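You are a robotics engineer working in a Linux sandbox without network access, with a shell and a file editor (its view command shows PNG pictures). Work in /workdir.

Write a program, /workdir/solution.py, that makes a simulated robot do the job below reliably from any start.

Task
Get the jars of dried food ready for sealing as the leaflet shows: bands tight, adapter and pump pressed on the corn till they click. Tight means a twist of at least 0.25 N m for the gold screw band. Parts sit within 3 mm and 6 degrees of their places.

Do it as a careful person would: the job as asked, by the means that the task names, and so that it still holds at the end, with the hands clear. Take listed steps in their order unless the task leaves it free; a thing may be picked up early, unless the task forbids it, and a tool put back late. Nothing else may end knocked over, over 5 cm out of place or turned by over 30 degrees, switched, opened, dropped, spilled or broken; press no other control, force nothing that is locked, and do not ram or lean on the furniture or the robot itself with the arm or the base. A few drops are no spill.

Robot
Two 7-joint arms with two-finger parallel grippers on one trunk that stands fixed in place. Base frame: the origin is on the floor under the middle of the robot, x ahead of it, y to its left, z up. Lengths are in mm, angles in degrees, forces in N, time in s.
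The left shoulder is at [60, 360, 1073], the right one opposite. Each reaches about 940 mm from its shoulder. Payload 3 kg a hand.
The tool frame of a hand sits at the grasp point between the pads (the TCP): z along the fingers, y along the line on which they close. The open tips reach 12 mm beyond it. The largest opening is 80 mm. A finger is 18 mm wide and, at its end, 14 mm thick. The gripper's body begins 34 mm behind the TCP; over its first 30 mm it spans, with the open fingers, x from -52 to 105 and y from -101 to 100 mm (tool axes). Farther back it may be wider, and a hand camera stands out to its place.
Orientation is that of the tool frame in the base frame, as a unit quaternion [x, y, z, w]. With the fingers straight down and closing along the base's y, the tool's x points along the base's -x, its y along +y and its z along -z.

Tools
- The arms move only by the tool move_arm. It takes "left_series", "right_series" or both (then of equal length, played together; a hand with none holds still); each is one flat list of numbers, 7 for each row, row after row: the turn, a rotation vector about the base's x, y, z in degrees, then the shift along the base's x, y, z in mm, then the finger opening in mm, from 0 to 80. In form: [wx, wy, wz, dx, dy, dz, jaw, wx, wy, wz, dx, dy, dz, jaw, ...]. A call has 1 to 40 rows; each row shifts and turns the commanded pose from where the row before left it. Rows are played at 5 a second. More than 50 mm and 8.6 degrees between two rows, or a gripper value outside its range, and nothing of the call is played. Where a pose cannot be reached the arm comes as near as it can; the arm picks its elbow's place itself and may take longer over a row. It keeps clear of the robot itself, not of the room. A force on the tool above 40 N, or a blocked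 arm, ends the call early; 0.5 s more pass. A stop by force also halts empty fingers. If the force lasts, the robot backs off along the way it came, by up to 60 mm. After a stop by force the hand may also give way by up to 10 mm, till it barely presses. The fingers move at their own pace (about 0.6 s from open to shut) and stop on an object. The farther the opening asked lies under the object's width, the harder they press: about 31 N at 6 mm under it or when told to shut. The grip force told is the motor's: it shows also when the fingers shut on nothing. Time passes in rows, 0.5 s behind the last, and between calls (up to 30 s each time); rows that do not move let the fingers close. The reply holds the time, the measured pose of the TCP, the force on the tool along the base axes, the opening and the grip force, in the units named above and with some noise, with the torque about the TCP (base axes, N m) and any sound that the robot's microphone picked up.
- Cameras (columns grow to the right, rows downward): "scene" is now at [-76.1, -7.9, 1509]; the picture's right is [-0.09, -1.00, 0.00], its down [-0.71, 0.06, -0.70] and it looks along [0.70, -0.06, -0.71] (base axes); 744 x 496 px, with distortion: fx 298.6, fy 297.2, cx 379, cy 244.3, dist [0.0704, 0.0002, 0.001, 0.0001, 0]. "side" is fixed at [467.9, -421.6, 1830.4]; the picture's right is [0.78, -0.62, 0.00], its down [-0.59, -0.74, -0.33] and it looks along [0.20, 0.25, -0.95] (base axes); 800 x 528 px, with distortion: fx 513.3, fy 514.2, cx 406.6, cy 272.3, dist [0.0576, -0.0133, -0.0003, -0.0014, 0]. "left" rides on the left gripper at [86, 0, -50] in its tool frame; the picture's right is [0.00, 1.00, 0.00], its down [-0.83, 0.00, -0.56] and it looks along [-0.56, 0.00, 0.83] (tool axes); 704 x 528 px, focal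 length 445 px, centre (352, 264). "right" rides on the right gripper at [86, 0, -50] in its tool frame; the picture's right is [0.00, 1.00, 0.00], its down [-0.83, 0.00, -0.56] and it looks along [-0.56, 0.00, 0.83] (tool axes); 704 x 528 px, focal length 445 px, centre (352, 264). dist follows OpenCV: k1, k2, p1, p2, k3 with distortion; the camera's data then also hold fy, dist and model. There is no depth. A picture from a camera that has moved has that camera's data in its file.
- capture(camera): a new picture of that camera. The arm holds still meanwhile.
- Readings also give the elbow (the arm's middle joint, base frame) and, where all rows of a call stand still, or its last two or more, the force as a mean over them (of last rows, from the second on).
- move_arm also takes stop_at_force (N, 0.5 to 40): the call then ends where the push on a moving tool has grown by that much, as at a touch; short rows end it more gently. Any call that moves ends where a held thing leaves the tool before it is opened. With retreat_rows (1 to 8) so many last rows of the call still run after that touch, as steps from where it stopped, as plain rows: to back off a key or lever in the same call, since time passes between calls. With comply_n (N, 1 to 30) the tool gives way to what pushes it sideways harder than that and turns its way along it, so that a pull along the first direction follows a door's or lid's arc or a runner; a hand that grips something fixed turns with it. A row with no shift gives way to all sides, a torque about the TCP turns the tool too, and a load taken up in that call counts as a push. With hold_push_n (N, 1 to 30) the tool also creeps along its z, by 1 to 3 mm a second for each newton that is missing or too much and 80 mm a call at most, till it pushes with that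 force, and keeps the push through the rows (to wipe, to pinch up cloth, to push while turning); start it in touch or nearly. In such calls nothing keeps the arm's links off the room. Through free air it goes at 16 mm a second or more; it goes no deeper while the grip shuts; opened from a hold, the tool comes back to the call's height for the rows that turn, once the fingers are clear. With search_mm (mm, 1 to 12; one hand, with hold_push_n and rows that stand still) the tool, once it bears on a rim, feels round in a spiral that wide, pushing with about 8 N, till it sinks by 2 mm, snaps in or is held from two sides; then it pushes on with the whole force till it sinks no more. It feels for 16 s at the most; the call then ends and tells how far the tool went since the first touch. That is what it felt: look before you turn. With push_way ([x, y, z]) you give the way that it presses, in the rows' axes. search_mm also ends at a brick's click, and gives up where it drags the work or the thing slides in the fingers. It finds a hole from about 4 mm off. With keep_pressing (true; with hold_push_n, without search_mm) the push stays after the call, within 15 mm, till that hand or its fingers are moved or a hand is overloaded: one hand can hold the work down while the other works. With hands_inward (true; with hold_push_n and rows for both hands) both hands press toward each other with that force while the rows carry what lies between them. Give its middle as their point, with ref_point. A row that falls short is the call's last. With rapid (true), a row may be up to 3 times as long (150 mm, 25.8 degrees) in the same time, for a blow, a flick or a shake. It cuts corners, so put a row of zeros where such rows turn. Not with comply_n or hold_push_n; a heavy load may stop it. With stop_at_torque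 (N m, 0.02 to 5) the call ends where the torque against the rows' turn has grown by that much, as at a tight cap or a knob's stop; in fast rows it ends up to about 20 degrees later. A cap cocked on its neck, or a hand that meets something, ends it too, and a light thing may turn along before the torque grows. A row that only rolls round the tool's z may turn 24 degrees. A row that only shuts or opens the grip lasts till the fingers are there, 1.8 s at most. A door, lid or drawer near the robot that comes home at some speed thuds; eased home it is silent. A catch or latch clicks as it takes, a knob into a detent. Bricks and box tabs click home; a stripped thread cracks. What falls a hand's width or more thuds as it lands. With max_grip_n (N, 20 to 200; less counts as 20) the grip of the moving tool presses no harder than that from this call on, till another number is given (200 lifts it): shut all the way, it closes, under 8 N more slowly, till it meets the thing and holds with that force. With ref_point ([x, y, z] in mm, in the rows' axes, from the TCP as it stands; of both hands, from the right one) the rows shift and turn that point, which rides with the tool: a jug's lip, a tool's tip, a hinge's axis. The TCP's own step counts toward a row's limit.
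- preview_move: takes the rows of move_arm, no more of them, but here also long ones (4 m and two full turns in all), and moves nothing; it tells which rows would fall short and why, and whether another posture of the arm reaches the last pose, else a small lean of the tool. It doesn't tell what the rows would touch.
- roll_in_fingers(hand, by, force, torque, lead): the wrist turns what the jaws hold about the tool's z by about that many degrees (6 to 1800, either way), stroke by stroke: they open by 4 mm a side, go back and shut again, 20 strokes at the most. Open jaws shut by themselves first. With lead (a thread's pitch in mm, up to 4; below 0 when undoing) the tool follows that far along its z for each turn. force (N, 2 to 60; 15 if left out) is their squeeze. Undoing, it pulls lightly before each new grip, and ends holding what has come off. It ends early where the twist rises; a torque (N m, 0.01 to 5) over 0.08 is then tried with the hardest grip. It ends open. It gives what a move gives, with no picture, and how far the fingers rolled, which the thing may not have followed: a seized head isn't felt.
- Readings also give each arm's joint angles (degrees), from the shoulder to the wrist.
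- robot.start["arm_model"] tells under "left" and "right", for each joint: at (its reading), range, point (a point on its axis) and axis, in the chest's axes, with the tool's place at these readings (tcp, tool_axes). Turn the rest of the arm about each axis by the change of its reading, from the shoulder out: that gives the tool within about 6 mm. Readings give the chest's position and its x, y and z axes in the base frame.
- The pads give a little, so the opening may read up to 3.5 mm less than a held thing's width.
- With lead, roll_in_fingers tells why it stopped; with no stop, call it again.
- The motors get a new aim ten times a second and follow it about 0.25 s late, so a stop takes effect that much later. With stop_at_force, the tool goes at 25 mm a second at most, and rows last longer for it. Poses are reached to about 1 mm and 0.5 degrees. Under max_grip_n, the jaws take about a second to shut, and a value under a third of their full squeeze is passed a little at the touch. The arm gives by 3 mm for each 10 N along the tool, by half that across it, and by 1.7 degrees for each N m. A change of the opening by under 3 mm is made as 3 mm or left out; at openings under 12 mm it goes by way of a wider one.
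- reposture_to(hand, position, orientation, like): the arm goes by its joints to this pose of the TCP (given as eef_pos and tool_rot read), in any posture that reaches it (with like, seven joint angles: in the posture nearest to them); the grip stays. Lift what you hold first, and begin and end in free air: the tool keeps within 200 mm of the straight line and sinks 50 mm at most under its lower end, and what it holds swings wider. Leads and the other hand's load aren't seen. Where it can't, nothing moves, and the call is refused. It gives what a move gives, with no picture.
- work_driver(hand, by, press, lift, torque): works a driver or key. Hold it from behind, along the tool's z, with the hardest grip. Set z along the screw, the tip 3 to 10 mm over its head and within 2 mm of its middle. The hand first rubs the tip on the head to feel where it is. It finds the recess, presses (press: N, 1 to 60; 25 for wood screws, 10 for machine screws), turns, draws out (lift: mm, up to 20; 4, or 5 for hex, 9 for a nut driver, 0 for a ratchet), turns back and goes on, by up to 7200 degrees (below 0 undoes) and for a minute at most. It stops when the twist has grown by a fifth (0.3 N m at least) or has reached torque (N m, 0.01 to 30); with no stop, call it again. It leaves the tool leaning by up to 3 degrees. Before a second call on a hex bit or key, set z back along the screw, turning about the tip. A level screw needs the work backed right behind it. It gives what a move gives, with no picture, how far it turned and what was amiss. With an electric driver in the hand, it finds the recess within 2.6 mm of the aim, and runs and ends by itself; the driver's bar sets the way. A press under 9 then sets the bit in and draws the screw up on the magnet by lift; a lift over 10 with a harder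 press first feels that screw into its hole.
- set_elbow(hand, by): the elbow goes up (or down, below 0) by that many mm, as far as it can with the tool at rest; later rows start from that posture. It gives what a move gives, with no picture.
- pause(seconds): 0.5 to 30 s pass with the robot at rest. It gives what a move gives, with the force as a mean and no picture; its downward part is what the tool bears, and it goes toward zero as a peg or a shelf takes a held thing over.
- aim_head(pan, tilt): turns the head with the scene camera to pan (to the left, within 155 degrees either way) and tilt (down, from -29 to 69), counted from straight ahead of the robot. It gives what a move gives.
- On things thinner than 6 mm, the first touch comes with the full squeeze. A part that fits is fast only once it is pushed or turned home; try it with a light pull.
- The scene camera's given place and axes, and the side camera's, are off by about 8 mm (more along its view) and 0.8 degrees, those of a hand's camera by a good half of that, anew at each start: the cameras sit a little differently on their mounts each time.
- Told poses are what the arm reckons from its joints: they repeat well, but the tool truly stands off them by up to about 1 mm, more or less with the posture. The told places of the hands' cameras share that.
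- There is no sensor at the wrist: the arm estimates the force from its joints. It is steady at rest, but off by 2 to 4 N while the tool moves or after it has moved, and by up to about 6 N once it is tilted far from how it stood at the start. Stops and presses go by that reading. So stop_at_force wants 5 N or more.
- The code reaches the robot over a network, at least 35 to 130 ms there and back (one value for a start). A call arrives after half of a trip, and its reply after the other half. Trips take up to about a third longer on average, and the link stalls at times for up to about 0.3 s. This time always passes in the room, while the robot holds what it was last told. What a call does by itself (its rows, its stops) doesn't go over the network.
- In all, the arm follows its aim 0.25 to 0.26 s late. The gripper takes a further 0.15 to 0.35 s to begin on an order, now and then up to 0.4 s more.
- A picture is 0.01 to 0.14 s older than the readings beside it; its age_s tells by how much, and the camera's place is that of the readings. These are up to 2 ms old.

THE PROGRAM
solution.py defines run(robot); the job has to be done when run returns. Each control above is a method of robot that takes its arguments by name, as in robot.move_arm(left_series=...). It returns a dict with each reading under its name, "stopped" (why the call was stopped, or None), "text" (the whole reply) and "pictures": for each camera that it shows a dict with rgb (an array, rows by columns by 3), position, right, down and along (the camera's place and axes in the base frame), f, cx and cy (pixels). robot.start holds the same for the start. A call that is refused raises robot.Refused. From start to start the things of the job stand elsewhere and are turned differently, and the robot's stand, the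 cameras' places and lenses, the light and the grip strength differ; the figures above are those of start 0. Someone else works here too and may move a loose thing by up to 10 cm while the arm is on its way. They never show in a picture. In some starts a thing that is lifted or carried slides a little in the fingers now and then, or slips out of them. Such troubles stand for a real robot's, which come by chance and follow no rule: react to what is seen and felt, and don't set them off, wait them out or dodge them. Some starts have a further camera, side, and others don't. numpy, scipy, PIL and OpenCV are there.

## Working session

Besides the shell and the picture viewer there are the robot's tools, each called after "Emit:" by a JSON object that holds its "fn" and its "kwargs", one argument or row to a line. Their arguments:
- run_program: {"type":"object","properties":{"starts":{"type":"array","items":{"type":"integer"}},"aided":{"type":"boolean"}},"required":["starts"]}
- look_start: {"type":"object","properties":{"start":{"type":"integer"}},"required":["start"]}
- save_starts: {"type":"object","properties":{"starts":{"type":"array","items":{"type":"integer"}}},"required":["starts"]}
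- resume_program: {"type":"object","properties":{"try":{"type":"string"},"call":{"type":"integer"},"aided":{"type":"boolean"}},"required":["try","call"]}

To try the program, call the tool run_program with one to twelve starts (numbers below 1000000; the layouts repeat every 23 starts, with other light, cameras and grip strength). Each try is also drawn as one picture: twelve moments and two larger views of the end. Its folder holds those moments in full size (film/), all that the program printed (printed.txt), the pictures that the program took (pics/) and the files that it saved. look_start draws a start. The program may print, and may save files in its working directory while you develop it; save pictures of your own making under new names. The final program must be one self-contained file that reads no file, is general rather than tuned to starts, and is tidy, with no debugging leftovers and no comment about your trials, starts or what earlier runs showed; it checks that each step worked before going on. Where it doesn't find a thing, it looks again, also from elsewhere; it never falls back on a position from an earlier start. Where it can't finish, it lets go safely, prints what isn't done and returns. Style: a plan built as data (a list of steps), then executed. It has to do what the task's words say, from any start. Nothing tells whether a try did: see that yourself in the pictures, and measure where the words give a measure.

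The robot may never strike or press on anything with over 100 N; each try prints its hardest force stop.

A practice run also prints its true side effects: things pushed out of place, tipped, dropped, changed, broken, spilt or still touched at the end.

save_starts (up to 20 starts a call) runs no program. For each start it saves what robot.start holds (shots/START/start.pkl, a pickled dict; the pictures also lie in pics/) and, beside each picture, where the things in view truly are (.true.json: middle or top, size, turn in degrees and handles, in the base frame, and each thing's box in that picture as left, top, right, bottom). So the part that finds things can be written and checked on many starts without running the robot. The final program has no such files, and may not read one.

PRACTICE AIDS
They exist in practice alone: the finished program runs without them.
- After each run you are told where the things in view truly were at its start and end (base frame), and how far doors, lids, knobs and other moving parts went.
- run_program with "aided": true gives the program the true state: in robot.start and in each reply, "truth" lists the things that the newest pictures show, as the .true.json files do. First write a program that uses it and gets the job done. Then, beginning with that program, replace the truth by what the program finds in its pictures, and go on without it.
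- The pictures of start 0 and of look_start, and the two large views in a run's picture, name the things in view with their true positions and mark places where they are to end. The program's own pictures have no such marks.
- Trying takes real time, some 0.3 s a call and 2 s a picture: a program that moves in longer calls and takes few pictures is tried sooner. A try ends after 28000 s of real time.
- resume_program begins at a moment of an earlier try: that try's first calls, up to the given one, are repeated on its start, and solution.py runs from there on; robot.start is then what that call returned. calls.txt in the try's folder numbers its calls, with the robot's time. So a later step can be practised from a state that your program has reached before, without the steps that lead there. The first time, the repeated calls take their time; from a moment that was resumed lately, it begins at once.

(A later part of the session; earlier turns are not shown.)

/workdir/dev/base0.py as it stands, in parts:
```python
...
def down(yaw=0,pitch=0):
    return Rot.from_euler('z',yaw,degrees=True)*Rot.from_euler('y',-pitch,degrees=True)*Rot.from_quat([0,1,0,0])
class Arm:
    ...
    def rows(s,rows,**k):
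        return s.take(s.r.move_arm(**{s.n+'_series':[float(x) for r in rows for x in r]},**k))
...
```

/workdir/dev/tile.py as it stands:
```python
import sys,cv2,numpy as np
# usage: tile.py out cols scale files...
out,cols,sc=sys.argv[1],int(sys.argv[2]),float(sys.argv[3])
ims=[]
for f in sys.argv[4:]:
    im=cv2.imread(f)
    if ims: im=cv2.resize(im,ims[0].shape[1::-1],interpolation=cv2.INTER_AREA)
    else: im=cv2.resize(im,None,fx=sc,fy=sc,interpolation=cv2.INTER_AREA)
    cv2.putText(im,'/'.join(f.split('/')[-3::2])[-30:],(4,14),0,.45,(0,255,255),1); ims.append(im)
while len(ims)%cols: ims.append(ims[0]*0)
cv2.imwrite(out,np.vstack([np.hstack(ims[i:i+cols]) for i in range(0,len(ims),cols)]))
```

View /workdir/dev/a.png

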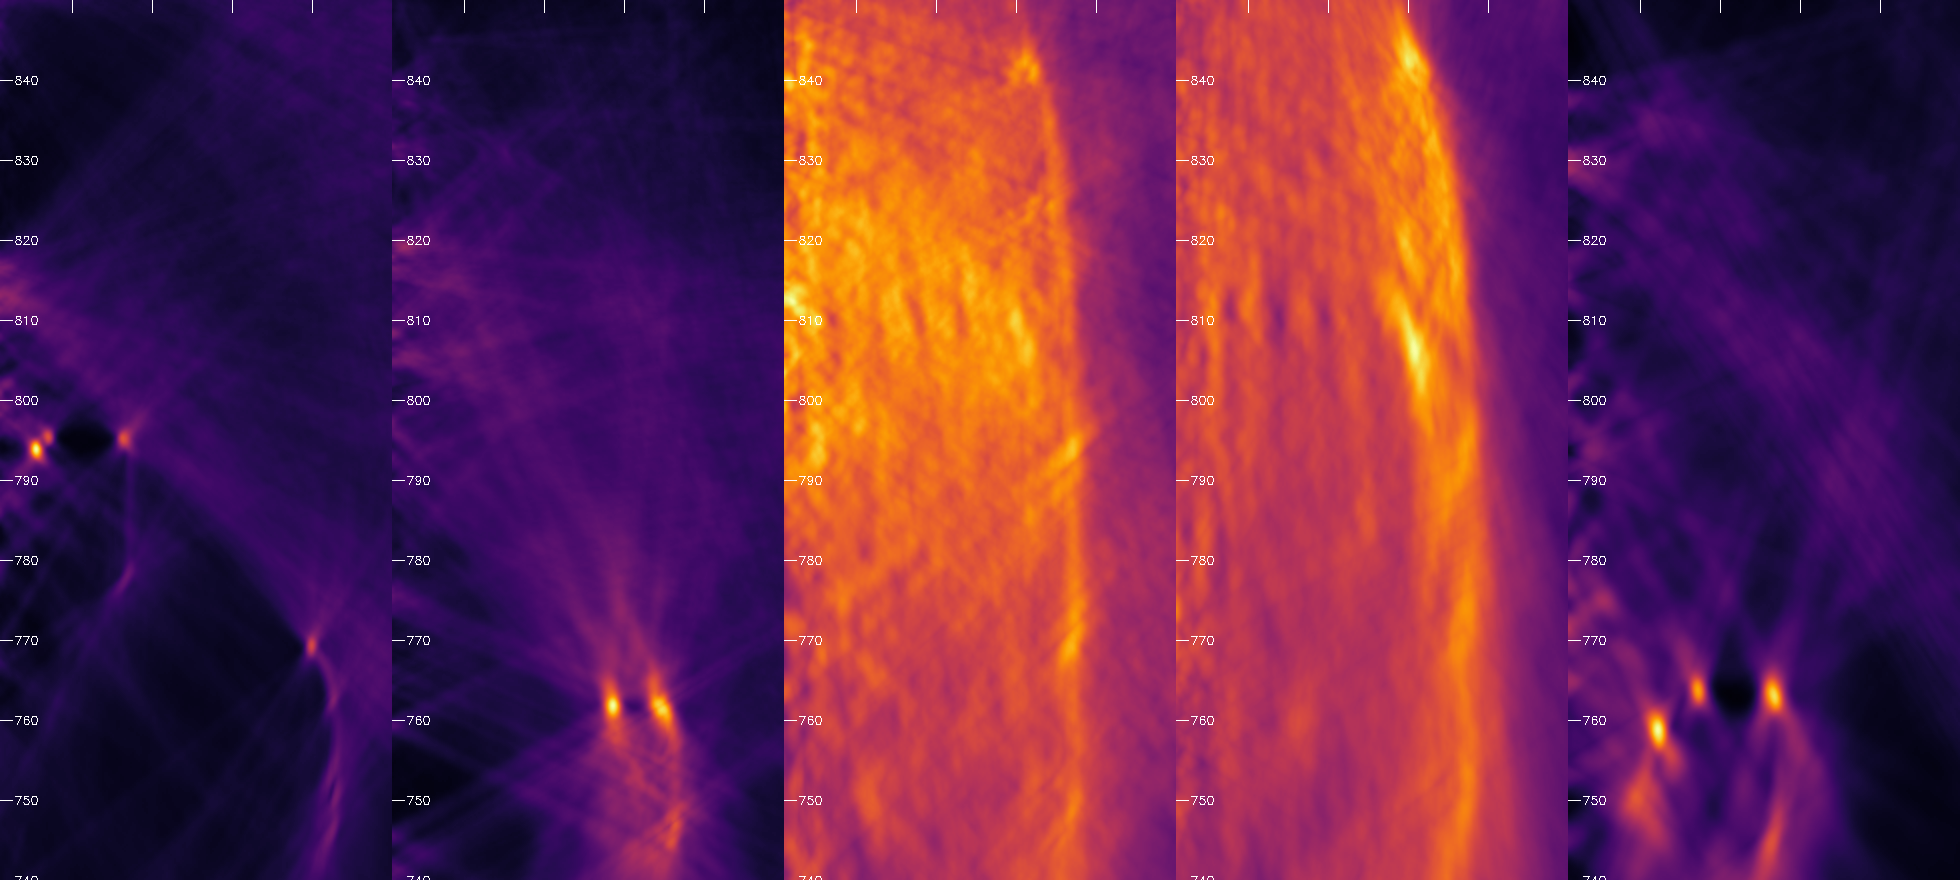

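```bash
cd /workdir
cat dev/base0.py > dev/base1.py; cat >> dev/base1.py <<'E'
import re
def extra(r): return [l for l in r['text'].split('\n') if not re.match(r'(clock|left_|right_|chest|head|left joints|right joints)',l)]
def show(a,tag,r): print(tag,a.p,np.round((a.R*down().inv()).as_rotvec(degrees=True),1),'F',a.F,'T',a.T,'w',a.w,r[a.n+'_gripper_force'],extra(r))
def go(s,p,R=None,jaw=None,step=35,hold=0,**k):
    R=s.R if R is None else R
    if jaw is not None: s.jaw=jaw
    d=np.array(p)-s.p; w=(R*s.R.inv()).as_rotvec(degrees=True)
    n=max(1,int(np.ceil(max(np.linalg.norm(d)/step,np.linalg.norm(w)/8))))
    return s.rows([[*(w/n),*(d/n),s.jaw]]*n+[[0]*6+[s.jaw]]*hold,**k)
def fine(s,p,R,jaw=None):
    s.go(p,R,jaw); e=[]
    for i in range(3):
        e.append(np.round(s.p-p,1).tolist())
        if np.linalg.norm(s.p-p)<.35: break
        s.go(p,R)
    print('  fine',e)
def grip(s,j,n=1,**k):
    s.jaw=j; r=s.rows([[0]*6+[j]]*n,**k); show(s,'grip',r)
Arm.go=go; Arm.fine=fine; Arm.grip=grip
def truth(robot,cam,*names):
    t=robot.capture(camera=cam)['truth']; o=[x for x in t if any(n in x['name'] for n in names)]
    print('  truth',[(x['name'][-6:],x['centre'],x['yaw'],x['tilt']) for x in o]); return o
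E
cat dev/base1.py > solution.py; cat >> solution.py <<'E'
def run(robot):
    L=Arm(robot,'left'); R=Arm(robot,'right')
    R.go([450,-400,1050],down())
    # carrots -> orange ring
    L.go([695,85,1000],down(-30)); L.fine([695,85,900],down(-30)); robot.capture(camera='left')
    L.fine([695,85,832],down(-30)); L.grip(0); robot.capture(camera='left')
    show(L,'lift',L.go([695,85,960],hold=2)); robot.capture(camera='left')
    T=np.array([668.5,-67.4,0])
    L.go(T+[0,0,960],down(-30)); L.fine(T+[0,0,872],down(-30)); robot.capture(camera='left')
    show(L,'down',L.go(T+[0,0,840],step=3,stop_at_force=8)); L.grip(80); L.go(T+[0,0,920]); truth(robot,'left','carrots','holder')
    # absorber
    A=np.array([668,317,0]); L.go(A+[0,0,920],down(-90),jaw=50); L.fine(A+[0,0,820],down(-90)); robot.capture(camera='left')
    L.fine(A+[0,0,765],down(-90)); L.grip(0); robot.capture(camera='left'); L.go(A+[0,0,920]); L.go(T+[0,0,920],down(-30)); L.fine(T+[0,0,871],down(-30)); robot.capture(camera='left')
    L.grip(46,2); L.go(T+[0,0,960],jaw=80); truth(robot,'left','absorber')
    L.go([500,250,1000],down())
    # lid
    A=np.array([591,-325,0]); R.go(A+[0,0,900],down(45)); R.fine(A+[0,0,815],down(45)); robot.capture(camera='right')
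    R.fine(A+[0,0,760],down(45)); R.grip(0); robot.capture(camera='right'); R.go(A+[0,0,920]); robot.capture(camera='right'); R.go(T+[0,0,920]); R.fine(T+[0,0,875],down(45)); robot.capture(camera='right')
    show(R,'lid down',R.go(T+[0,0,850],step=2,stop_at_force=6)); R.grip(80,2); R.go(T+[0,0,915]); truth(robot,'right','lid','carrots')
    # band
    A=np.array([591.5,-525,0]); R.go(A+[0,0,915],down(45)); R.fine(A+[0,0,815],down(45)); robot.capture(camera='right')
    R.fine(A+[0,0,758.5],down(45)); R.grip(0); robot.capture(camera='right'); R.go(A+[0,0,920]); robot.capture(camera='right'); R.go(T+[0,0,920],down(180)); R.fine(T+[0,0,880],down(180)); truth(robot,'right','band')
    show(R,'band down',R.go(T+[0,0,850],step=2,stop_at_force=6)); truth(robot,'right','band')
    for i in range(9):
        r=R.rows([[0,0,-7.5,0,0,0,0]]*4,hold_push_n=10,stop_at_torque=.5); show(R,'turn',r); truth(robot,'right','band','carrots')
E
```

```text
(no output)
```

Emit:
{"fn": "run_program", "kwargs": {
  "starts": [0],
  "aided": true
}}

```text
start 0: the program ran to its end; ended at 113 s after 105 calls; force stops 0; side effects: sealing band0 is still touched; picture: runs/005_start0/film.png
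truly, at the start (base frame, mm): jar holder middle [724.0, -129.0, 758.0], turned -1.0 degrees; jar of dried corn middle [591.0, 85.0, 793.0], turned -90.0 degrees; oxygen absorber middle [580.0, 290.0, 752.0], turned -90.0 degrees; gold jar lid middle [591.0, -325.0, 758.0], turned -90.0 degrees; jar of dried peas middle [571.0, 185.0, 793.0], turned -165.0 degrees; oxygen absorber middle [668.0, 317.0, 752.0], turned -152.0 degrees; gold jar lid middle [591.0, -425.0, 758.0], turned -90.0 degrees; jar of dried carrots middle [695.0, 85.0, 793.0], turned -90.0 degrees; oxygen absorber middle [770.0, 214.0, 752.0], turned 8.0 degrees; gold jar lid middle [695.0, -325.0, 758.0], turned -90.0 degrees; jar of dried beets middle [695.0, 185.0, 793.0], turned -90.0 degrees; oxygen absorber middle [884.0, 197.0, 748.0], turned -153.0 degrees; gold jar lid middle [695.0, -425.0, 758.0], turned -90.0 degrees; gold screw band middle [591.0, -525.0, 753.0], turned -90.0 degrees; gold screw band middle [695.0, -525.0, 753.0], turned -90.0 degrees; gold screw band middle [801.0, -437.0, 753.0], turned -80.0 degrees
truly, at the end (base frame, mm): jar holder middle [724.0, -129.0, 758.0], turned -1.0 degrees; jar of dried corn middle [591.0, 85.0, 793.0], turned -90.0 degrees; oxygen absorber middle [580.0, 290.0, 752.0], turned -90.0 degrees; gold jar lid middle [669.0, -66.0, 857.0], turned 101.0 degrees; jar of dried peas middle [571.0, 185.0, 793.0], turned -165.0 degrees; oxygen absorber middle [667.0, -58.0, 835.0], turned -95.0 degrees; gold jar lid middle [591.0, -425.0, 758.0], turned -90.0 degrees; jar of dried carrots middle [669.0, -66.0, 808.0], turned -88.0 degrees; oxygen absorber middle [770.0, 214.0, 752.0], turned 8.0 degrees; gold jar lid middle [695.0, -325.0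, 758.0], turned -90.0 degrees; jar of dried beets middle [695.0, 185.0, 793.0], turned -90.0 degrees; oxygen absorber middle [884.0, 197.0, 748.0], turned -153.0 degrees; gold jar lid middle [695.0, -425.0, 758.0], turned -90.0 degrees; gold screw band middle [669.0, -66.0, 855.0], turned 139.0 degrees; gold screw band middle [695.0, -525.0, 753.0], turned -90.0 degrees; gold screw band middle [801.0, -437.0, 753.0], turned -80.0 degrees
[('arrots', [669.0, -68.0, 808.0], -86.0, 0), ('w band', [669.0, -67.0, 867.0], 15.0, 1), ('w band', [695.0, -525.0, 753.0], -90.0, 0), ('w band', [801.0, -437.0, 753.0], -80.0, 0)]
turn [669.5 -67.4 872.4] [4.0e-01 1.0e-01 1.2e+02] F [2.7 0.6 9.6] T [-0.3   0.25  0.09] w 71.7 31.4 []
  truth [('arrots', [669.0, -68.0, 808.0], -86.0, 0), ('w band', [670.0, -67.0, 867.0], -15.0, 1), ('w band', [695.0, -525.0, 753.0], -90.0, 0), ('w band', [801.0, -437.0, 753.0], -80.0, 0)]
turn [668.7 -66.5 872. ] [ 0.4  0.3 90.2] F [1.2 0.4 9.1] T [-0.01  0.3  -0.11] w 71.7 31.0 []
  truth [('arrots', [669.0, -68.0, 808.0], -86.0, 0), ('w band', [669.0, -67.0, 867.0], -44.0, 1), ('w band', [695.0, -525.0, 753.0], -90.0, 0), ('w band', [801.0, -437.0, 753.0], -80.0, 0)]
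turn [669.4 -67.2 871.6] [ 0.7 -0.1 59.8] F [1.6 0.3 7.9] T [-0.06  0.27  0.06] w 71.7 30.5 []
  truth [('arrots', [669.0, -68.0, 808.0], -86.0, 0), ('w band', [669.0, -67.0, 866.0], -75.0, 2), ('w band', [695.0, -525.0, 753.0], -90.0, 0), ('w band', [801.0, -437.0, 753.0], -80.0, 0)]
turn [669.1 -66.3 871.5] [ 0.7  0.  30.1] F [ 1.4 -0.2  8.3] T [0.22 0.28 0.06] w 71.7 31.2 []
  truth [('arrots', [668.0, -67.0, 808.0], -87.0, 1), ('w band', [669.0, -67.0, 866.0], -104.0, 2), ('w band', [695.0, -525.0, 753.0], -90.0, 0), ('w band', [801.0, -437.0, 753.0], -80.0, 0)]
turn [668.3 -67.6 862.8] [ 0.   0.  -0.2] F [ 0.9 -1.4 -0.1] T [-0.04 -0.04 -0.17] w 71.1 29.6 []
  truth [('arrots', [667.0, -68.0, 808.0], -86.0, 0), ('w band', [668.0, -67.0, 858.0], -132.0, 2), ('w band', [695.0, -525.0, 753.0], -90.0, 0), ('w band', [801.0, -437.0, 753.0], -80.0, 0)]
turn [669.  -66.4 860.4] [  0.   -0.3 -30. ] F [ 0.3 -0.5 10. ] T [-0.03  0.04  0.08] w 71.1 29.0 []
  truth [('arrots', [668.0, -66.0, 808.0], -88.0, 0), ('w band', [668.0, -66.0, 856.0], -161.0, 0), ('w band', [695.0, -525.0, 753.0], -90.0, 0), ('w band', [801.0, -437.0, 753.0], -80.0, 0)]
turn [668.7 -66.4 860. ] [  0.   -0.4 -60. ] F [0.3 0.3 7.2] T [-0.04 -0.04  0.02] w 70.8 28.3 []
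  truth [('arrots', [668.0, -66.0, 808.0], -88.0, 0), ('w band', [668.0, -66.0, 855.0], 169.0, 0), ('w band', [695.0, -525.0, 753.0], -90.0, 0), ('w band', [801.0, -437.0, 753.0], -80.0, 0)]
turn [668.7 -66.5 859.5] [ -0.1  -0.3 -90. ] F [-2.6 -0.3  9.3] T [ 0.08 -0.02 -0.1 ] w 70.8 29.0 []
  truth [('arrots', [669.0, -66.0, 808.0], -88.0, 0), ('w band', [669.0, -66.0, 855.0], 139.0, 0), ('w band', [695.0, -525.0, 753.0], -90.0, 0), ('w band', [801.0, -437.0, 753.0], -80.0, 0)]
```

```bash
cd /workdir; head -38 runs/005_start0/printed.txt | cut -c1-210; P=runs/005_start0/pics; F=($(ls $P/*.png | grep -v /000)); echo ${#F[@]}; python3 dev/tile.py dev/a.png 4 0.68 ${F[0]} ${F[2]} ${F[3]} ${F[6]} ${F[7]} ${F[8]} ${F[11]} ${F[12]} ${F[13]} ${F[16]} ${F[18]} ${F[27]}
```

```text
  fine [[0.3, 0.2, -0.1], [0.5, -0.4, 0.0], [-0.8, 1.1, -0.3]]
  fine [[-0.3, 0.0, -0.4], [-0.1, 0.1, 0.8], [0.8, -0.2, -0.1]]
grip [694.9  85.2 832. ] [  0.3   0.5 -30.2] F [0.5 0.  0.4] T [-0.03  0.18  0.16] w 69.4 30.8 []
lift [694.9  84.7 959.8] [  0.1   0.1 -30.1] F [-1.2  1.1 -2.5] T [-0.44 -0.06 -0.05] w 68.3 27.3 []
  fine [[0.6, -0.1, -0.4], [-0.7, 0.0, 0.0], [0.2, 0.1, -0.1]]
down [669.2 -67.3 855.7] [  0.1   0.1 -29.5] F [-0.4 -0.2 -1.3] T [-0.19  0.09  0.4 ] w 64.7 31.0 ["stopped in row 8 (left hand): the force on the tool changed by as much as was asked; the commanded pose now li
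grip [669.2 -67.4 855.8] [  0.1   0.1 -29.5] F [-0.5 -0.2  1.3] T [-0.15  0.16  0.31] w 79.5 0.0 []
  truth [('holder', [724.0, -129.0, 758.0], -1.0, 0), ('arrots', [669.0, -68.0, 808.0], -86.0, 0)]
  fine [[0.1, 0.9, 0.9], [0.0, 0.7, -0.2], [-1.0, -0.3, 0.0]]
  fine [[0.1, 0.9, 0.2], [0.0, -0.2, 0.2]]
grip [667.9 316.9 765.2] [  0.    0.1 -90.2] F [-0.3  1.1  0.3] T [-0.11  0.    0.09] w 34.2 30.7 []
  fine [[0.3, 0.5, 0.8], [0.6, 0.0, -0.4], [-0.4, -0.2, 0.4]]
grip [668.2 -67.5 871.3] [  0.3   0.  -29.5] F [-1.   1.4  0.4] T [-0.01  0.05  0.27] w 46.5 0.0 []
  truth [('sorber', [580.0, 290.0, 752.0], -90.0, 0), ('sorber', [670.0, -56.0, 835.0], -92.0, 0), ('sorber', [770.0, 214.0, 752.0], 8.0, 0), ('sorber', [884.0, 197.0, 748.0], -153.0, 0)]
  fine [[0.1, 0.2, -0.8], [-0.1, 0.3, 0.6], [-0.1, -0.2, 0.4]]
  fine [[0.1, 0.4, -1.0], [0.0, 0.0, -0.1]]
grip [ 591.  -325.1  759.9] [-0.2  0.1 44.8] F [-0.1  0.6 -0.1] T [-0.14 -0.07 -0.07] w 65.5 30.8 []
  fine [[-1.2, 0.7, 0.1], [0.8, -0.7, -0.2], [0.0, 0.5, -0.1]]
lid down [668.7 -67.8 866.5] [ 0.  0. 45.] F [1.3 0.4 0.6] T [-0.06  0.03  0.09] w 65.5 31.0 ["stopped in row 8 (right hand): the force on the tool changed by as much as was asked; the commanded pose now lies o
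grip [668.7 -67.8 866.5] [ 0.  0. 45.] F [1.1 0.2 0.5] T [-0.04  0.03  0.07] w 79.5 0.0 []
  truth [('ar lid', [669.0, -68.0, 857.0], -90.0, 0), ('ar lid', [591.0, -425.0, 758.0], -90.0, 0), ('arrots', [669.0, -68.0, 808.0], -86.0, 0), ('ar lid', [695.0, -325.0, 758.0], -90.0, 0), ('ar lid', [695.0, 
  fine [[-0.9, -0.5, 0.4], [0.2, 0.0, 0.6], [0.2, 0.2, -0.5]]
  fine [[-0.7, 0.9, 0.3], [0.1, -0.2, 0.2]]
grip [ 591.5 -525.1  758.6] [ 0.   0.  45.1] F [ 0.1  0.5 -1.4] T [-0.23 -0.01  0.17] w 71.7 30.9 []
  fine [[-0.4, -1.4, 0.9], [-0.6, 1.0, -0.8], [0.7, -0.5, 0.2]]
  truth [('w band', [668.0, -67.0, 874.0], 45.0, 0), ('w band', [695.0, -525.0, 753.0], -90.0, 0), ('w band', [801.0, -437.0, 753.0], -80.0, 0)]
band down [668.5 -66.7 872.9] [   0.2   -0.4 -180. ] F [-0.1  0.  -0.3] T [-0.03  0.04  0.06] w 71.7 31.0 ["stopped in row 6 (right hand): the force on the tool changed by as much as was asked; the commanded po
  truth [('w band', [669.0, -67.0, 867.0], 45.0, 0), ('w band', [695.0, -525.0, 753.0], -90.0, 0), ('w band', [801.0, -437.0, 753.0], -80.0, 0)]
turn [669.3 -67.  872.6] [  0.3   0.5 150.1] F [0.6 1.1 9.7] T [-0.32  0.17 -0.06] w 71.7 31.4 []
  truth [('arrots', [669.0, -68.0, 808.0], -86.0, 0), ('w band', [669.0, -67.0, 867.0], 15.0, 1), ('w band', [695.0, -525.0, 753.0], -90.0, 0), ('w band', [801.0, -437.0, 753.0], -80.0, 0)]
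turn [669.5 -67.4 872.4] [4.0e-01 1.0e-01 1.2e+02] F [2.7 0.6 9.6] T [-0.3   0.25  0.09] w 71.7 31.4 []
  truth [('arrots', [669.0, -68.0, 808.0], -86.0, 0), ('w band', [670.0, -67.0, 867.0], -15.0, 1), ('w band', [695.0, -525.0, 753.0], -90.0, 0), ('w band', [801.0, -437.0, 753.0], -80.0, 0)]
turn [668.7 -66.5 872. ] [ 0.4  0.3 90.2] F [1.2 0.4 9.1] T [-0.01  0.3  -0.11] w 71.7 31.0 []
  truth [('arrots', [669.0, -68.0, 808.0], -86.0, 0), ('w band', [669.0, -67.0, 867.0], -44.0, 1), ('w band', [695.0, -525.0, 753.0], -90.0, 0), ('w band', [801.0, -437.0, 753.0], -80.0, 0)]
turn [669.4 -67.2 871.6] [ 0.7 -0.1 59.8] F [1.6 0.3 7.9] T [-0.06  0.27  0.06] w 71.7 30.5 []
  truth [('arrots', [669.0, -68.0, 808.0], -86.0, 0), ('w band', [669.0, -67.0, 866.0], -75.0, 2), ('w band', [695.0, -525.0, 753.0], -90.0, 0), ('w band', [801.0, -437.0, 753.0], -80.0, 0)]
turn [669.1 -66.3 871.5] [ 0.7  0.  30.1] F [ 1.4 -0.2  8.3] T [0.22 0.28 0.06] w 71.7 31.2 []
  truth [('arrots', [668.0, -67.0, 808.0], -87.0, 1), ('w band', [669.0, -67.0, 866.0], -104.0, 2), ('w band', [695.0, -525.0, 753.0], -90.0, 0), ('w band', [801.0, -437.0, 753.0], -80.0, 0)]
28
```

View /workdir/dev/a.png

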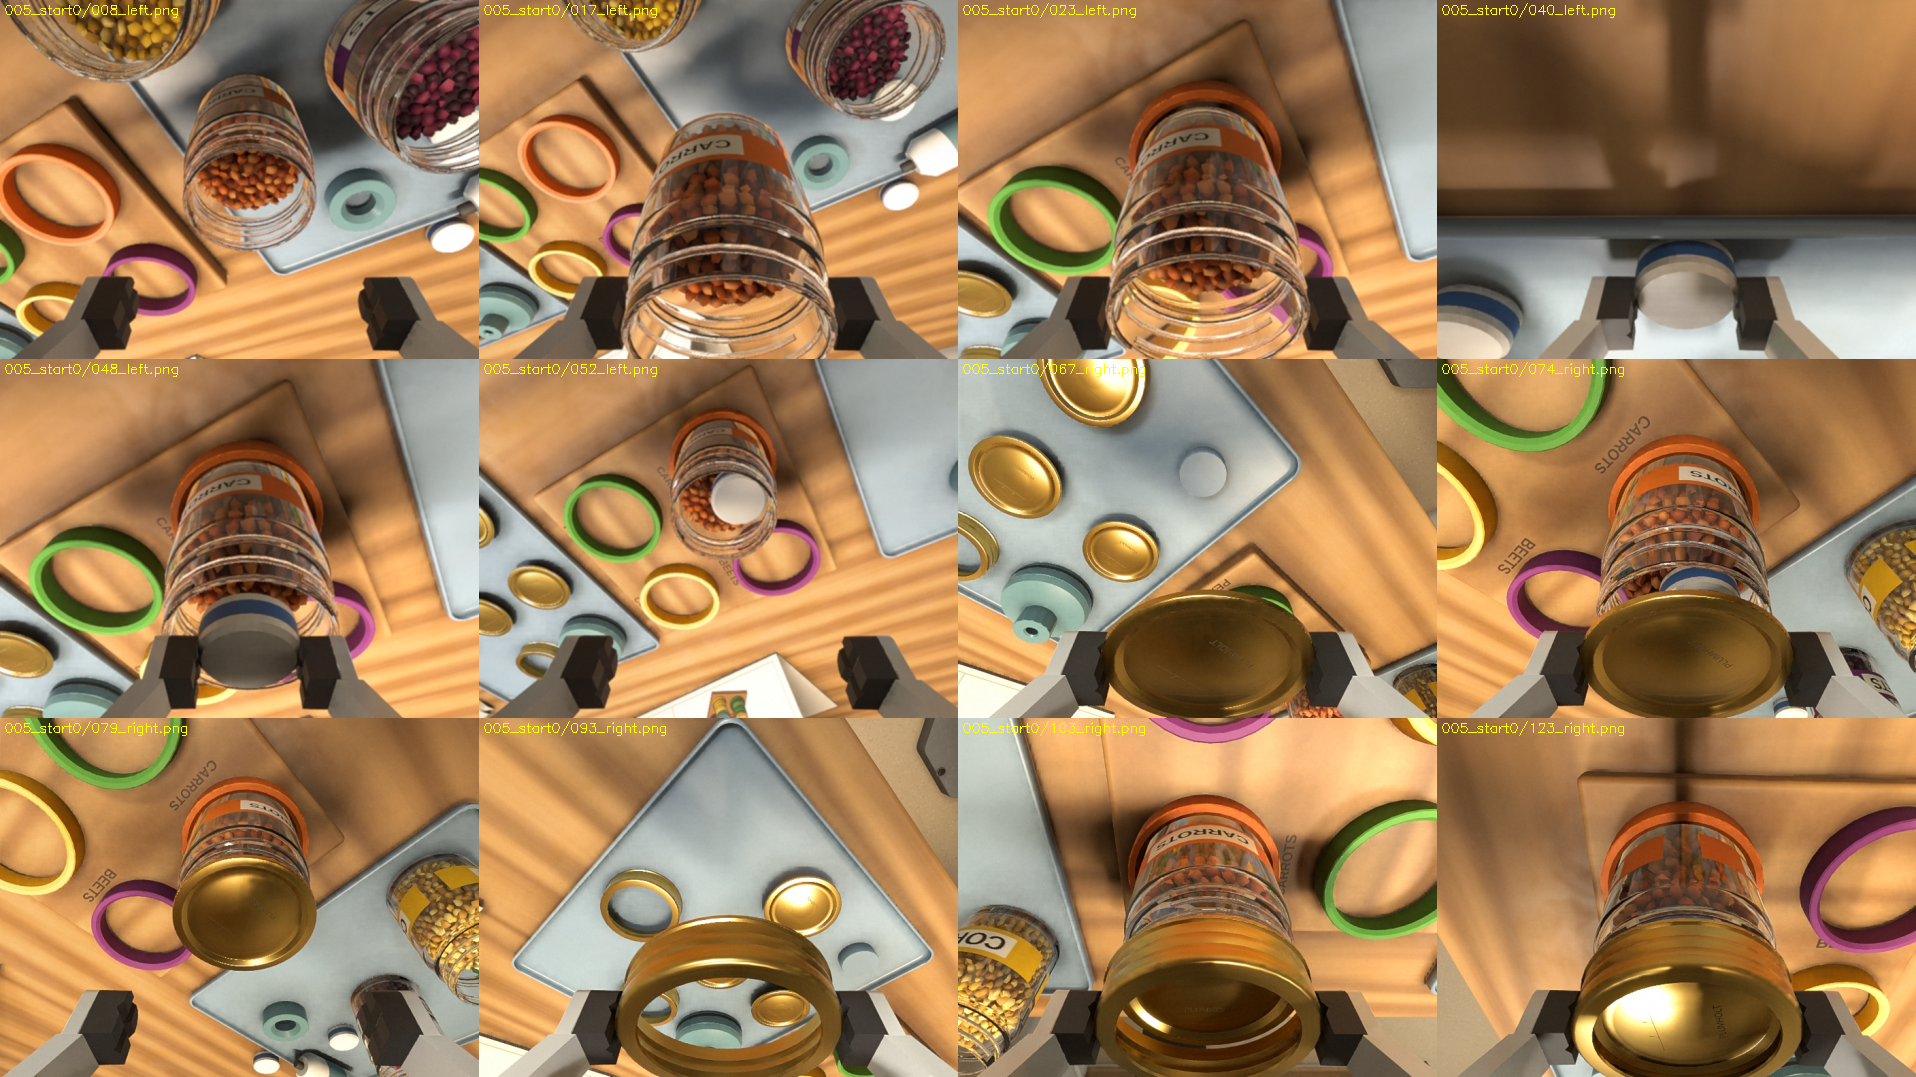

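```bash
cd /workdir; cat dev/base1.py > solution.py; cat >> solution.py <<'E'
def st(robot,a,tag,r):
    p=robot.pause(seconds=.6)
    t=robot.capture(camera='right')['truth']; o=[(x['name'][-4:],x['centre'],x['yaw']) for x in t if np.hypot(x['centre'][0]-668,x['centre'][1]+67)<90]
    print(tag,a.p[2],round((a.R*down().inv()).as_rotvec(degrees=True)[2],1),'Fz',a.F[2],'Tz',a.T[2],p['right_wrist_torque'][2],extra(r),o)
def run(robot):
    L=Arm(robot,'left'); R=Arm(robot,'right')
    print('pause',[robot.pause(seconds=.5)['left_eef_pos'] for i in range(5)])
    print('zero',[L.rows([[0]*6+[80]])['left_eef_pos'] for i in range(5)])
    print('x+.3',[L.rows([[0]*3+[.3,0,0,80]])['left_eef_pos'] for i in range(8)])
    print('pause',[robot.pause(seconds=.5)['left_eef_pos'] for i in range(3)])
    print('z-1',[L.rows([[0]*3+[0,0,-1,80]]+[[0]*6+[80]]*3)['left_eef_pos'] for i in range(8)])
    print('T',[robot.pause(seconds=.5)['left_wrist_torque'][2] for i in range(8)],[robot.pause(seconds=3)['left_wrist_torque'][2] for i in range(5)])
    print('Tm',[L.rows([[0,0,-2,0,0,0,80]]+[[0]*6+[80]]*3)['left_wrist_torque'][2] for i in range(8)])
    R.grip(80,2); R.rows([[0,0,20,0,0,0,80]]*13); R.grip(0,2)
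    for i in range(13):
        r=R.rows([[0,0,-5,0,0,0,0]]*4,hold_push_n=10,stop_at_torque=.8); st(robot,R,'turn',r)
E
```

```text
(no output)
```

Emit:
{"fn": "resume_program", "kwargs": {
  "try": "005_start0",
  "call": 105,
  "aided": true
}}

```text
start 0: the program ran to its end; ended at 228 s after 92 calls; force stops 0; side effects: sealing band0 is still touched; picture: runs/006_start0/film.png
truly, at the start (base frame, mm): jar holder middle [724.0, -129.0, 758.0], turned -1.0 degrees; jar of dried corn middle [591.0, 85.0, 793.0], turned -90.0 degrees; oxygen absorber middle [580.0, 290.0, 752.0], turned -90.0 degrees; gold jar lid middle [591.0, -325.0, 758.0], turned -90.0 degrees; jar of dried peas middle [571.0, 185.0, 793.0], turned -165.0 degrees; oxygen absorber middle [668.0, 317.0, 752.0], turned -152.0 degrees; gold jar lid middle [591.0, -425.0, 758.0], turned -90.0 degrees; jar of dried carrots middle [695.0, 85.0, 793.0], turned -90.0 degrees; oxygen absorber middle [770.0, 214.0, 752.0], turned 8.0 degrees; gold jar lid middle [695.0, -325.0, 758.0], turned -90.0 degrees; jar of dried beets middle [695.0, 185.0, 793.0], turned -90.0 degrees; oxygen absorber middle [884.0, 197.0, 748.0], turned -153.0 degrees; gold jar lid middle [695.0, -425.0, 758.0], turned -90.0 degrees; gold screw band middle [591.0, -525.0, 753.0], turned -90.0 degrees; gold screw band middle [695.0, -525.0, 753.0], turned -90.0 degrees; gold screw band middle [801.0, -437.0, 753.0], turned -80.0 degrees
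truly, at the end (base frame, mm): jar holder middle [724.0, -129.0, 758.0], turned -1.0 degrees; jar of dried corn middle [591.0, 85.0, 793.0], turned -90.0 degrees; oxygen absorber middle [580.0, 290.0, 752.0], turned -90.0 degrees; gold jar lid middle [668.0, -66.0, 857.0], turned 33.0 degrees; jar of dried peas middle [571.0, 185.0, 793.0], turned -165.0 degrees; oxygen absorber middle [676.0, -61.0, 835.0], turned -164.0 degrees; gold jar lid middle [591.0, -425.0, 758.0], turned -90.0 degrees; jar of dried carrots middle [669.0, -66.0, 808.0], turned -157.0 degrees; oxygen absorber middle [770.0, 214.0, 752.0], turned 8.0 degrees; gold jar lid middle [695.0, -325.0, 758.0], turned -90.0 degrees; jar of dried beets middle [695.0, 185.0, 793.0], turned -90.0 degrees; oxygen absorber middle [884.0, 197.0, 748.0], turned -153.0 degrees; gold jar lid middle [695.0, -425.0, 758.0], turned -90.0 degrees; gold screw band middle [669.0, -66.0, 852.0], turned -119.0 degrees; gold screw band middle [695.0, -525.0, 753.0], turned -90.0 degrees; gold screw band middle [801.0, -437.0, 753.0], turned -80.0 degrees
], -95.0), ('rots', [669.0, -67.0, 808.0], -89.0), ('band', [669.0, -67.0, 854.0], 79.0)]
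turn 852.7 90.0 Fz 10.9 Tz -0.13 -0.1 [] [('lder', [724.0, -129.0, 758.0], -1.0), (' lid', [669.0, -67.0, 857.0], 101.0), ('rber', [668.0, -59.0, 835.0], -96.0), ('rots', [669.0, -67.0, 808.0], -89.0), ('band', [669.0, -67.0, 853.0], 59.0)]
turn 852.4 70.0 Fz 7.7 Tz 0.0 -0.05 [] [('lder', [724.0, -129.0, 758.0], -1.0), (' lid', [669.0, -67.0, 857.0], 101.0), ('rber', [668.0, -59.0, 835.0], -96.0), ('rots', [669.0, -67.0, 808.0], -89.0), ('band', [669.0, -67.0, 853.0], 40.0)]
turn 852.0 50.2 Fz 9.6 Tz 0.12 0.09 [] [('lder', [724.0, -129.0, 758.0], -1.0), (' lid', [669.0, -67.0, 857.0], 101.0), ('rber', [668.0, -59.0, 835.0], -96.0), ('rots', [669.0, -67.0, 808.0], -89.0), ('band', [669.0, -67.0, 853.0], 20.0)]
turn 851.7 30.0 Fz 8.9 Tz 0.0 0.02 [] [('lder', [724.0, -129.0, 758.0], -1.0), (' lid', [669.0, -67.0, 857.0], 101.0), ('rber', [668.0, -59.0, 835.0], -96.0), ('rots', [669.0, -67.0, 808.0], -89.0), ('band', [669.0, -67.0, 852.0], 0.0)]
turn 851.4 10.3 Fz 9.3 Tz -0.01 -0.02 [] [('lder', [724.0, -129.0, 758.0], -1.0), (' lid', [669.0, -67.0, 857.0], 101.0), ('rber', [668.0, -59.0, 835.0], -96.0), ('rots', [669.0, -67.0, 808.0], -89.0), ('band', [669.0, -67.0, 852.0], -20.0)]
turn 851.0 -10.0 Fz 9.2 Tz 0.08 0.06 [] [('lder', [724.0, -129.0, 758.0], -1.0), (' lid', [669.0, -67.0, 857.0], 100.0), ('rber', [668.0, -58.0, 835.0], -96.0), ('rots', [669.0, -67.0, 808.0], -89.0), ('band', [669.0, -67.0, 852.0], -40.0)]
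turn 850.7 -29.7 Fz 9.2 Tz 0.16 0.05 [] [('lder', [724.0, -129.0, 758.0], -1.0), (' lid', [669.0, -66.0, 857.0], 92.0), ('rber', [669.0, -58.0, 835.0], -105.0), ('rots', [669.0, -66.0, 808.0], -98.0), ('band', [669.0, -66.0, 852.0], -60.0)]
turn 850.7 -49.9 Fz 10.8 Tz 0.02 -0.02 [] [('lder', [724.0, -129.0, 758.0], -1.0), (' lid', [669.0, -66.0, 857.0], 72.0), ('rber', [672.0, -58.0, 835.0], -125.0), ('rots', [669.0, -66.0, 808.0], -118.0), ('band', [669.0, -66.0, 852.0], -80.0)]
turn 850.8 -69.6 Fz 8.7 Tz 0.06 0.02 [] [('lder', [724.0, -129.0, 758.0], -1.0), (' lid', [669.0, -67.0, 857.0], 53.0), ('rber', [674.0, -60.0, 835.0], -144.0), ('rots', [669.0, -67.0, 808.0], -137.0), ('band', [669.0, -67.0, 852.0], -100.0)]
turn 850.5 -89.5 Fz 9.2 Tz 0.07 0.02 [] [('lder', [724.0, -129.0, 758.0], -1.0), (' lid', [668.0, -66.0, 857.0], 33.0), ('rber', [676.0, -61.0, 835.0], -164.0), ('rots', [669.0, -66.0, 808.0], -157.0), ('band', [669.0, -66.0, 852.0], -119.0)]
```

```bash
cd /workdir; d=$(ls -d runs/* | tail -1); echo $d; head -12 $d/printed.txt | cut -c1-260
```

```text
runs/006_start0
pause [[499.0, 249.3, 1000.7], [499.0, 249.3, 1000.7], [499.0, 249.3, 1000.7], [499.0, 249.3, 1000.7], [499.0, 249.3, 1000.7]]
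zero [[499.0, 249.3, 1000.7], [499.0, 249.3, 1000.7], [499.0, 249.3, 1000.7], [499.0, 249.3, 1000.7], [499.0, 249.3, 1000.7]]
x+.3 [[499.0, 249.3, 1000.7], [499.9, 249.2, 1000.6], [499.9, 249.2, 1000.7], [499.9, 249.2, 1000.7], [500.5, 249.2, 1001.0], [500.5, 249.2, 1001.1], [500.5, 249.2, 1001.1], [501.4, 249.2, 1001.1]]
pause [[501.3, 249.1, 1001.1], [501.4, 249.2, 1001.1], [501.3, 249.1, 1001.1]]
z-1 [[500.9, 249.2, 1000.1], [501.0, 249.2, 999.2], [501.2, 249.1, 998.0], [501.0, 249.0, 997.0], [501.2, 249.0, 995.8], [500.9, 249.1, 994.8], [501.7, 249.0, 994.0], [501.6, 249.0, 993.2]]
T [0.22, 0.21, 0.2, 0.2, 0.2, 0.2, 0.2, 0.2] [0.2, 0.21, 0.21, 0.2, 0.2]
Tm [0.06, 0.23, 0.09, 0.06, 0.17, 0.18, 0.02, 0.02]
grip [668.8 -66.8 859.1] [ -0.1  -0.3 -90.2] F [-0.2 -0.1  0.1] T [ 0.09 -0.11 -0.11] w 80.1 0.0 []
grip [668.5 -67.4 854.2] [  0.2   0.3 170. ] F [-0.3  1.7 -0.9] T [-0.11 -0.08 -0.06] w 72.0 31.1 []
turn 853.8 150.2 Fz 10.7 Tz 0.04 -0.01 [] [('lder', [724.0, -129.0, 758.0], -1.0), (' lid', [669.0, -67.0, 857.0], 102.0), ('rber', [668.0, -59.0, 835.0], -95.0), ('rots', [669.0, -67.0, 808.0], -88.0), ('band', [669.0, -67.0, 855.0], 120.0)]
turn 853.4 130.3 Fz 7.6 Tz -0.02 -0.01 [] [('lder', [724.0, -129.0, 758.0], -1.0), (' lid', [669.0, -67.0, 857.0], 101.0), ('rber', [667.0, -59.0, 835.0], -95.0), ('rots', [669.0, -67.0, 808.0], -88.0), ('band', [669.0, -67.0, 854.0], 100.0)]
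turn 853.0 110.1 Fz 9.4 Tz 0.12 0.13 [] [('lder', [724.0, -129.0, 758.0], -1.0), (' lid', [669.0, -67.0, 857.0], 101.0), ('rber', [668.0, -59.0, 835.0], -95.0), ('rots', [669.0, -67.0, 808.0], -89.0), ('band', [669.0, -67.0, 854.0], 79.0)]
```

```bash
cd /workdir; grep -n . runs/006_start0/calls.txt | tail -2; cat dev/base1.py > solution.py; cat >> solution.py <<'E'
def st(robot):
    t=robot.capture(camera='right')['truth']; o={x['name'][-4:]:(x['centre'],x['yaw']) for x in t if np.hypot(x['centre'][0]-668,x['centre'][1]+67)<90}
    print('   rel',(o['band'][1]-o['rots'][1])%360,o['rots'],o['band'],o['lder'])
def run(robot):
    L=Arm(robot,'left'); R=Arm(robot,'right')
    def series(tag,jaw,n=14,step=-2,**k):
        T=[];Y=[];F=[]; y0=R.rep['right_joint angles'][6]; R0=R.R
        for i in range(n):
            r=R.rows([[0,0,step,0,0,0,jaw]]*2,**k); T.append(R.T[2]); F.append(R.F); Y.append((R.R*R0.inv()).as_rotvec(degrees=True)[2]-2*step*(i+1))
            if extra(r): print(extra(r))
        print(tag,'T',np.round(np.mean(T[2:]),3),np.round(np.std(T[2:]),3),'lag',np.round(np.mean(Y[2:]),2),'F',np.round(np.mean(F,0),1),R.p,R.w)
    R.grip(80,2); R.rows([[0,0,20,0,0,0,80]]*13); series('free',80); R.rows([[0,0,20,0,0,0,80]]*4); R.go([668.7,-66.7,851],None); R.grip(0,2)
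    series('p10',0,hold_push_n=10); st(robot)
    series('p20',0,hold_push_n=20); st(robot)
    series('p30',0,hold_push_n=30); st(robot)
    r=R.rows([[0,0,0,0,0,0,0]]*5,hold_push_n=30,keep_pressing=True); show(R,'kp',r)
    series('p30k',0,hold_push_n=30,keep_pressing=True); st(robot)
E
```

```text
196:196 227.9 s pause
197:197 228.1 s capture
```

Emit:
{"fn": "resume_program", "kwargs": {
  "try": "006_start0",
  "call": 197,
  "aided": true
}}

```text
start 0: the program ran to its end; ended at 313 s after 80 calls; force stops 0; side effects: sealing carrots is still touched; picture: runs/007_start0/film.png
truly, at the start (base frame, mm): jar holder middle [724.0, -129.0, 758.0], turned -1.0 degrees; jar of dried corn middle [591.0, 85.0, 793.0], turned -90.0 degrees; oxygen absorber middle [580.0, 290.0, 752.0], turned -90.0 degrees; gold jar lid middle [591.0, -325.0, 758.0], turned -90.0 degrees; jar of dried peas middle [571.0, 185.0, 793.0], turned -165.0 degrees; oxygen absorber middle [668.0, 317.0, 752.0], turned -152.0 degrees; gold jar lid middle [591.0, -425.0, 758.0], turned -90.0 degrees; jar of dried carrots middle [695.0, 85.0, 793.0], turned -90.0 degrees; oxygen absorber middle [770.0, 214.0, 752.0], turned 8.0 degrees; gold jar lid middle [695.0, -325.0, 758.0], turned -90.0 degrees; jar of dried beets middle [695.0, 185.0, 793.0], turned -90.0 degrees; oxygen absorber middle [884.0, 197.0, 748.0], turned -153.0 degrees; gold jar lid middle [695.0, -425.0, 758.0], turned -90.0 degrees; gold screw band middle [591.0, -525.0, 753.0], turned -90.0 degrees; gold screw band middle [695.0, -525.0, 753.0], turned -90.0 degrees; gold screw band middle [801.0, -437.0, 753.0], turned -80.0 degrees
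truly, at the end (base frame, mm): jar holder middle [724.0, -129.0, 758.0], turned -1.0 degrees; jar of dried corn middle [591.0, 85.0, 793.0], turned -90.0 degrees; oxygen absorber middle [580.0, 290.0, 752.0], turned -90.0 degrees; gold jar lid middle [669.0, -66.0, 857.0], turned 179.0 degrees; jar of dried peas middle [571.0, 185.0, 793.0], turned -165.0 degrees; gold jar lid middle [591.0, -425.0, 758.0], turned -90.0 degrees; jar of dried carrots middle [669.0, -66.0, 808.0], turned -9.0 degrees; oxygen absorber middle [770.0, 214.0, 752.0], turned 8.0 degrees; gold jar lid middle [695.0, -325.0, 758.0], turned -90.0 degrees; jar of dried beets middle [695.0, 185.0, 793.0], turned -90.0 degrees; oxygen absorber middle [884.0, 197.0, 748.0], turned -153.0 degrees; gold jar lid middle [695.0, -425.0, 758.0], turned -90.0 degrees; gold screw band middle [669.0, -66.0, 851.0], turned 27.0 degrees; gold screw band middle [695.0, -525.0, 753.0], turned -90.0 degrees; gold screw band middle [801.0, -437.0, 753.0], turned -80.0 degrees; teal jar adapter middle [799.0, -340.0, 769.0], turned -90.0 degrees
grip [668.5 -67.  850.5] [  0.   -0.5 -89.7] F [-0.2  0.6 -0.1] T [-0.03 -0.19 -0.12] w 80.1 0.0 []
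free T 0.041 0.058 lag -0.33 F [ 0.3  0.2 -0.5] [668.2 -67.5 844.8] 80.1
grip [668.2 -66.6 851.3] [  -0.2   -0.3 -166.1] F [ 0.2  1.1 -0.6] T [-0.03 -0.04 -0.04] w 71.7 30.9 []
p10 T 0.266 0.076 lag 0.65 F [-4.3 -0.6 10.3] [668.8 -66.  851.3] 71.7
   rel 38.0 ([669.0, -66.0, 808.0], 148.0) ([669.0, -66.0, 852.0], -174.0) ([724.0, -129.0, 758.0], -1.0)
p20 T 0.424 0.083 lag 0.6 F [-7.4 -4.  19.7] [668.5 -66.9 849. ] 71.1
   rel 36.0 ([669.0, -66.0, 808.0], 98.0) ([669.0, -66.0, 852.0], 134.0) ([724.0, -129.0, 758.0], -1.0)
p30 T 0.522 0.106 lag 0.31 F [-8.9 -3.6 28.8] [671.2 -64.8 839.8] 72.0
   rel 36.0 ([669.0, -66.0, 808.0], 46.0) ([669.0, -66.0, 852.0], 82.0) ([724.0, -129.0, 758.0], -1.0)
kp [671.2 -64.7 840. ] [ 0.2 -0.9 26.6] F [-3.3 -1.2 29.2] T [-0.44  0.1   0.25] w 72.0 30.9 []
p30k T 0.552 0.091 lag 0.46 F [-4.8 -3.9 30.3] [671.3 -67.5 839.1] 72.2
   rel 36.0 ([669.0, -66.0, 808.0], -9.0) ([669.0, -66.0, 851.0], 27.0) ([724.0, -129.0, 758.0], -1.0)
```

```bash
cd /workdir
cat dev/base1.py > solution.py; cat >> solution.py <<'E'
def near(robot,cam,P,r=45):
    t=robot.capture(camera=cam)['truth']; o=[(x['name'][-6:],x['centre'],x['yaw'],x['tilt']) for x in t if np.hypot(x['centre'][0]-P[0],x['centre'][1]-P[1])<r]; print('  ',o); return {a:np.array(b) for a,b,c,d in o}
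def run(robot):
    L=Arm(robot,'left'); R=Arm(robot,'right'); Z=np.array([0,0,1.])
    R.go([450,-400,1050],down())
    for A,J,gz,gj,rj,pit in [([668,317,0],[695,185,0],769,0,39,0),([580,290,0],[571,185,0],768,34.5,38,0),([769.5,214.5,0],[695,85,0],763,0,80,0)]:
        A=np.array(A,float); J=np.array(J,float); o=down(-130 if A[0]>700 else -90)
        L.go(A+920*Z,o,jaw=50); L.go(A+800*Z,o); L.go(A+gz*Z,o,step=10); L.grip(gj,2); L.go(A+920*Z,o); L.go(J+920*Z,o); L.go(J+865*Z,o,step=15); L.go(J+860*Z,o)
        show(L,'probe',L.go(J+845*Z,o,step=1.5,stop_at_force=5)); near(robot,'left',J); L.go(L.p+.7*Z,o)
        L.grip(rj,4); L.go(J+920*Z,o); L.grip(80); a=near(robot,'left',J)
        if 'sorber' in a:
            p=a['sorber']*[1,1,0]; L.go(p+850*Z,o,jaw=0,hold=3); show(L,'top',L.go(p+830*Z,o,step=1.5,stop_at_force=5)); d=J-p
            if np.linalg.norm(d)<3: d=np.array([4.,0,0])
            show(L,'drag',L.rows([[0]*7]*3+[[0,0,0,*(d/8),0]]*8,hold_push_n=3)); L.go(L.p+80*Z,o); L.grip(80); near(robot,'left',J)
    T=np.array([668.5,-67.4,0]); A=np.array([591,85,0.]); o=down(-30)
    L.go(A+920*Z,o); L.go(A+841*Z,o,step=15); L.grip(0); show(L,'lift',L.go(A+960*Z,o)); near(robot,'left',A)
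    L.go(T+960*Z,o); L.go(T+880*Z,o); show(L,'down',L.go(T+850*Z,o,step=3,stop_at_force=8)); L.grip(80); L.go(T+920*Z,o); near(robot,'left',T)
    L.go(T+829*Z,o,step=15); L.grip(0); show(L,'lift',L.go(T+960*Z,o,hold=20)); near(robot,'left',T)
    L.go(T+855*Z,o); show(L,'down',L.go(T+820*Z,o,step=3,stop_at_force=8)); L.grip(80); L.go(T+920*Z,o); near(robot,'left',T)
    L.go([500,250,1000],down())
    o=down(45); A=np.array([591,-325,0]); R.go(A+900*Z,o); R.go(A+800*Z,o); R.go(A+759*Z,o,step=10); R.grip(0); R.go(A+920*Z,o); near(robot,'right',A); R.go(T+920*Z,o); R.go(T+875*Z,o)
    show(R,'lid down',R.go(T+850*Z,step=2,stop_at_force=6)); R.grip(80,2); R.go(T+915*Z); near(robot,'right',T)
    o=down(0); A=np.array([799.2,-340,0]); R.go(A+915*Z,o); R.go(A+850*Z,o); robot.capture(camera='right'); R.go(A+790*Z,o,jaw=50,step=10); R.grip(0); R.go(A+950*Z,o); robot.capture(camera='right'); R.go(T+950*Z,o); R.go(T+912*Z,o); robot.capture(camera='right')
    show(R,'ad down',R.go(T+870*Z,step=2,stop_at_force=6)); robot.capture(camera='right')
    for f in (10,15,20,25,30): show(R,'push%d'%f,R.rows([[0]*7]*6,hold_push_n=f))
    show(R,'pull',R.go(R.p+5*Z,step=1,stop_at_force=6)); near(robot,'right',T); R.go(R.p-10*Z,step=1,stop_at_force=6)
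    R.grip(80); R.go(T+960*Z,o); near(robot,'right',T)
E
```

```text
(no output)
```

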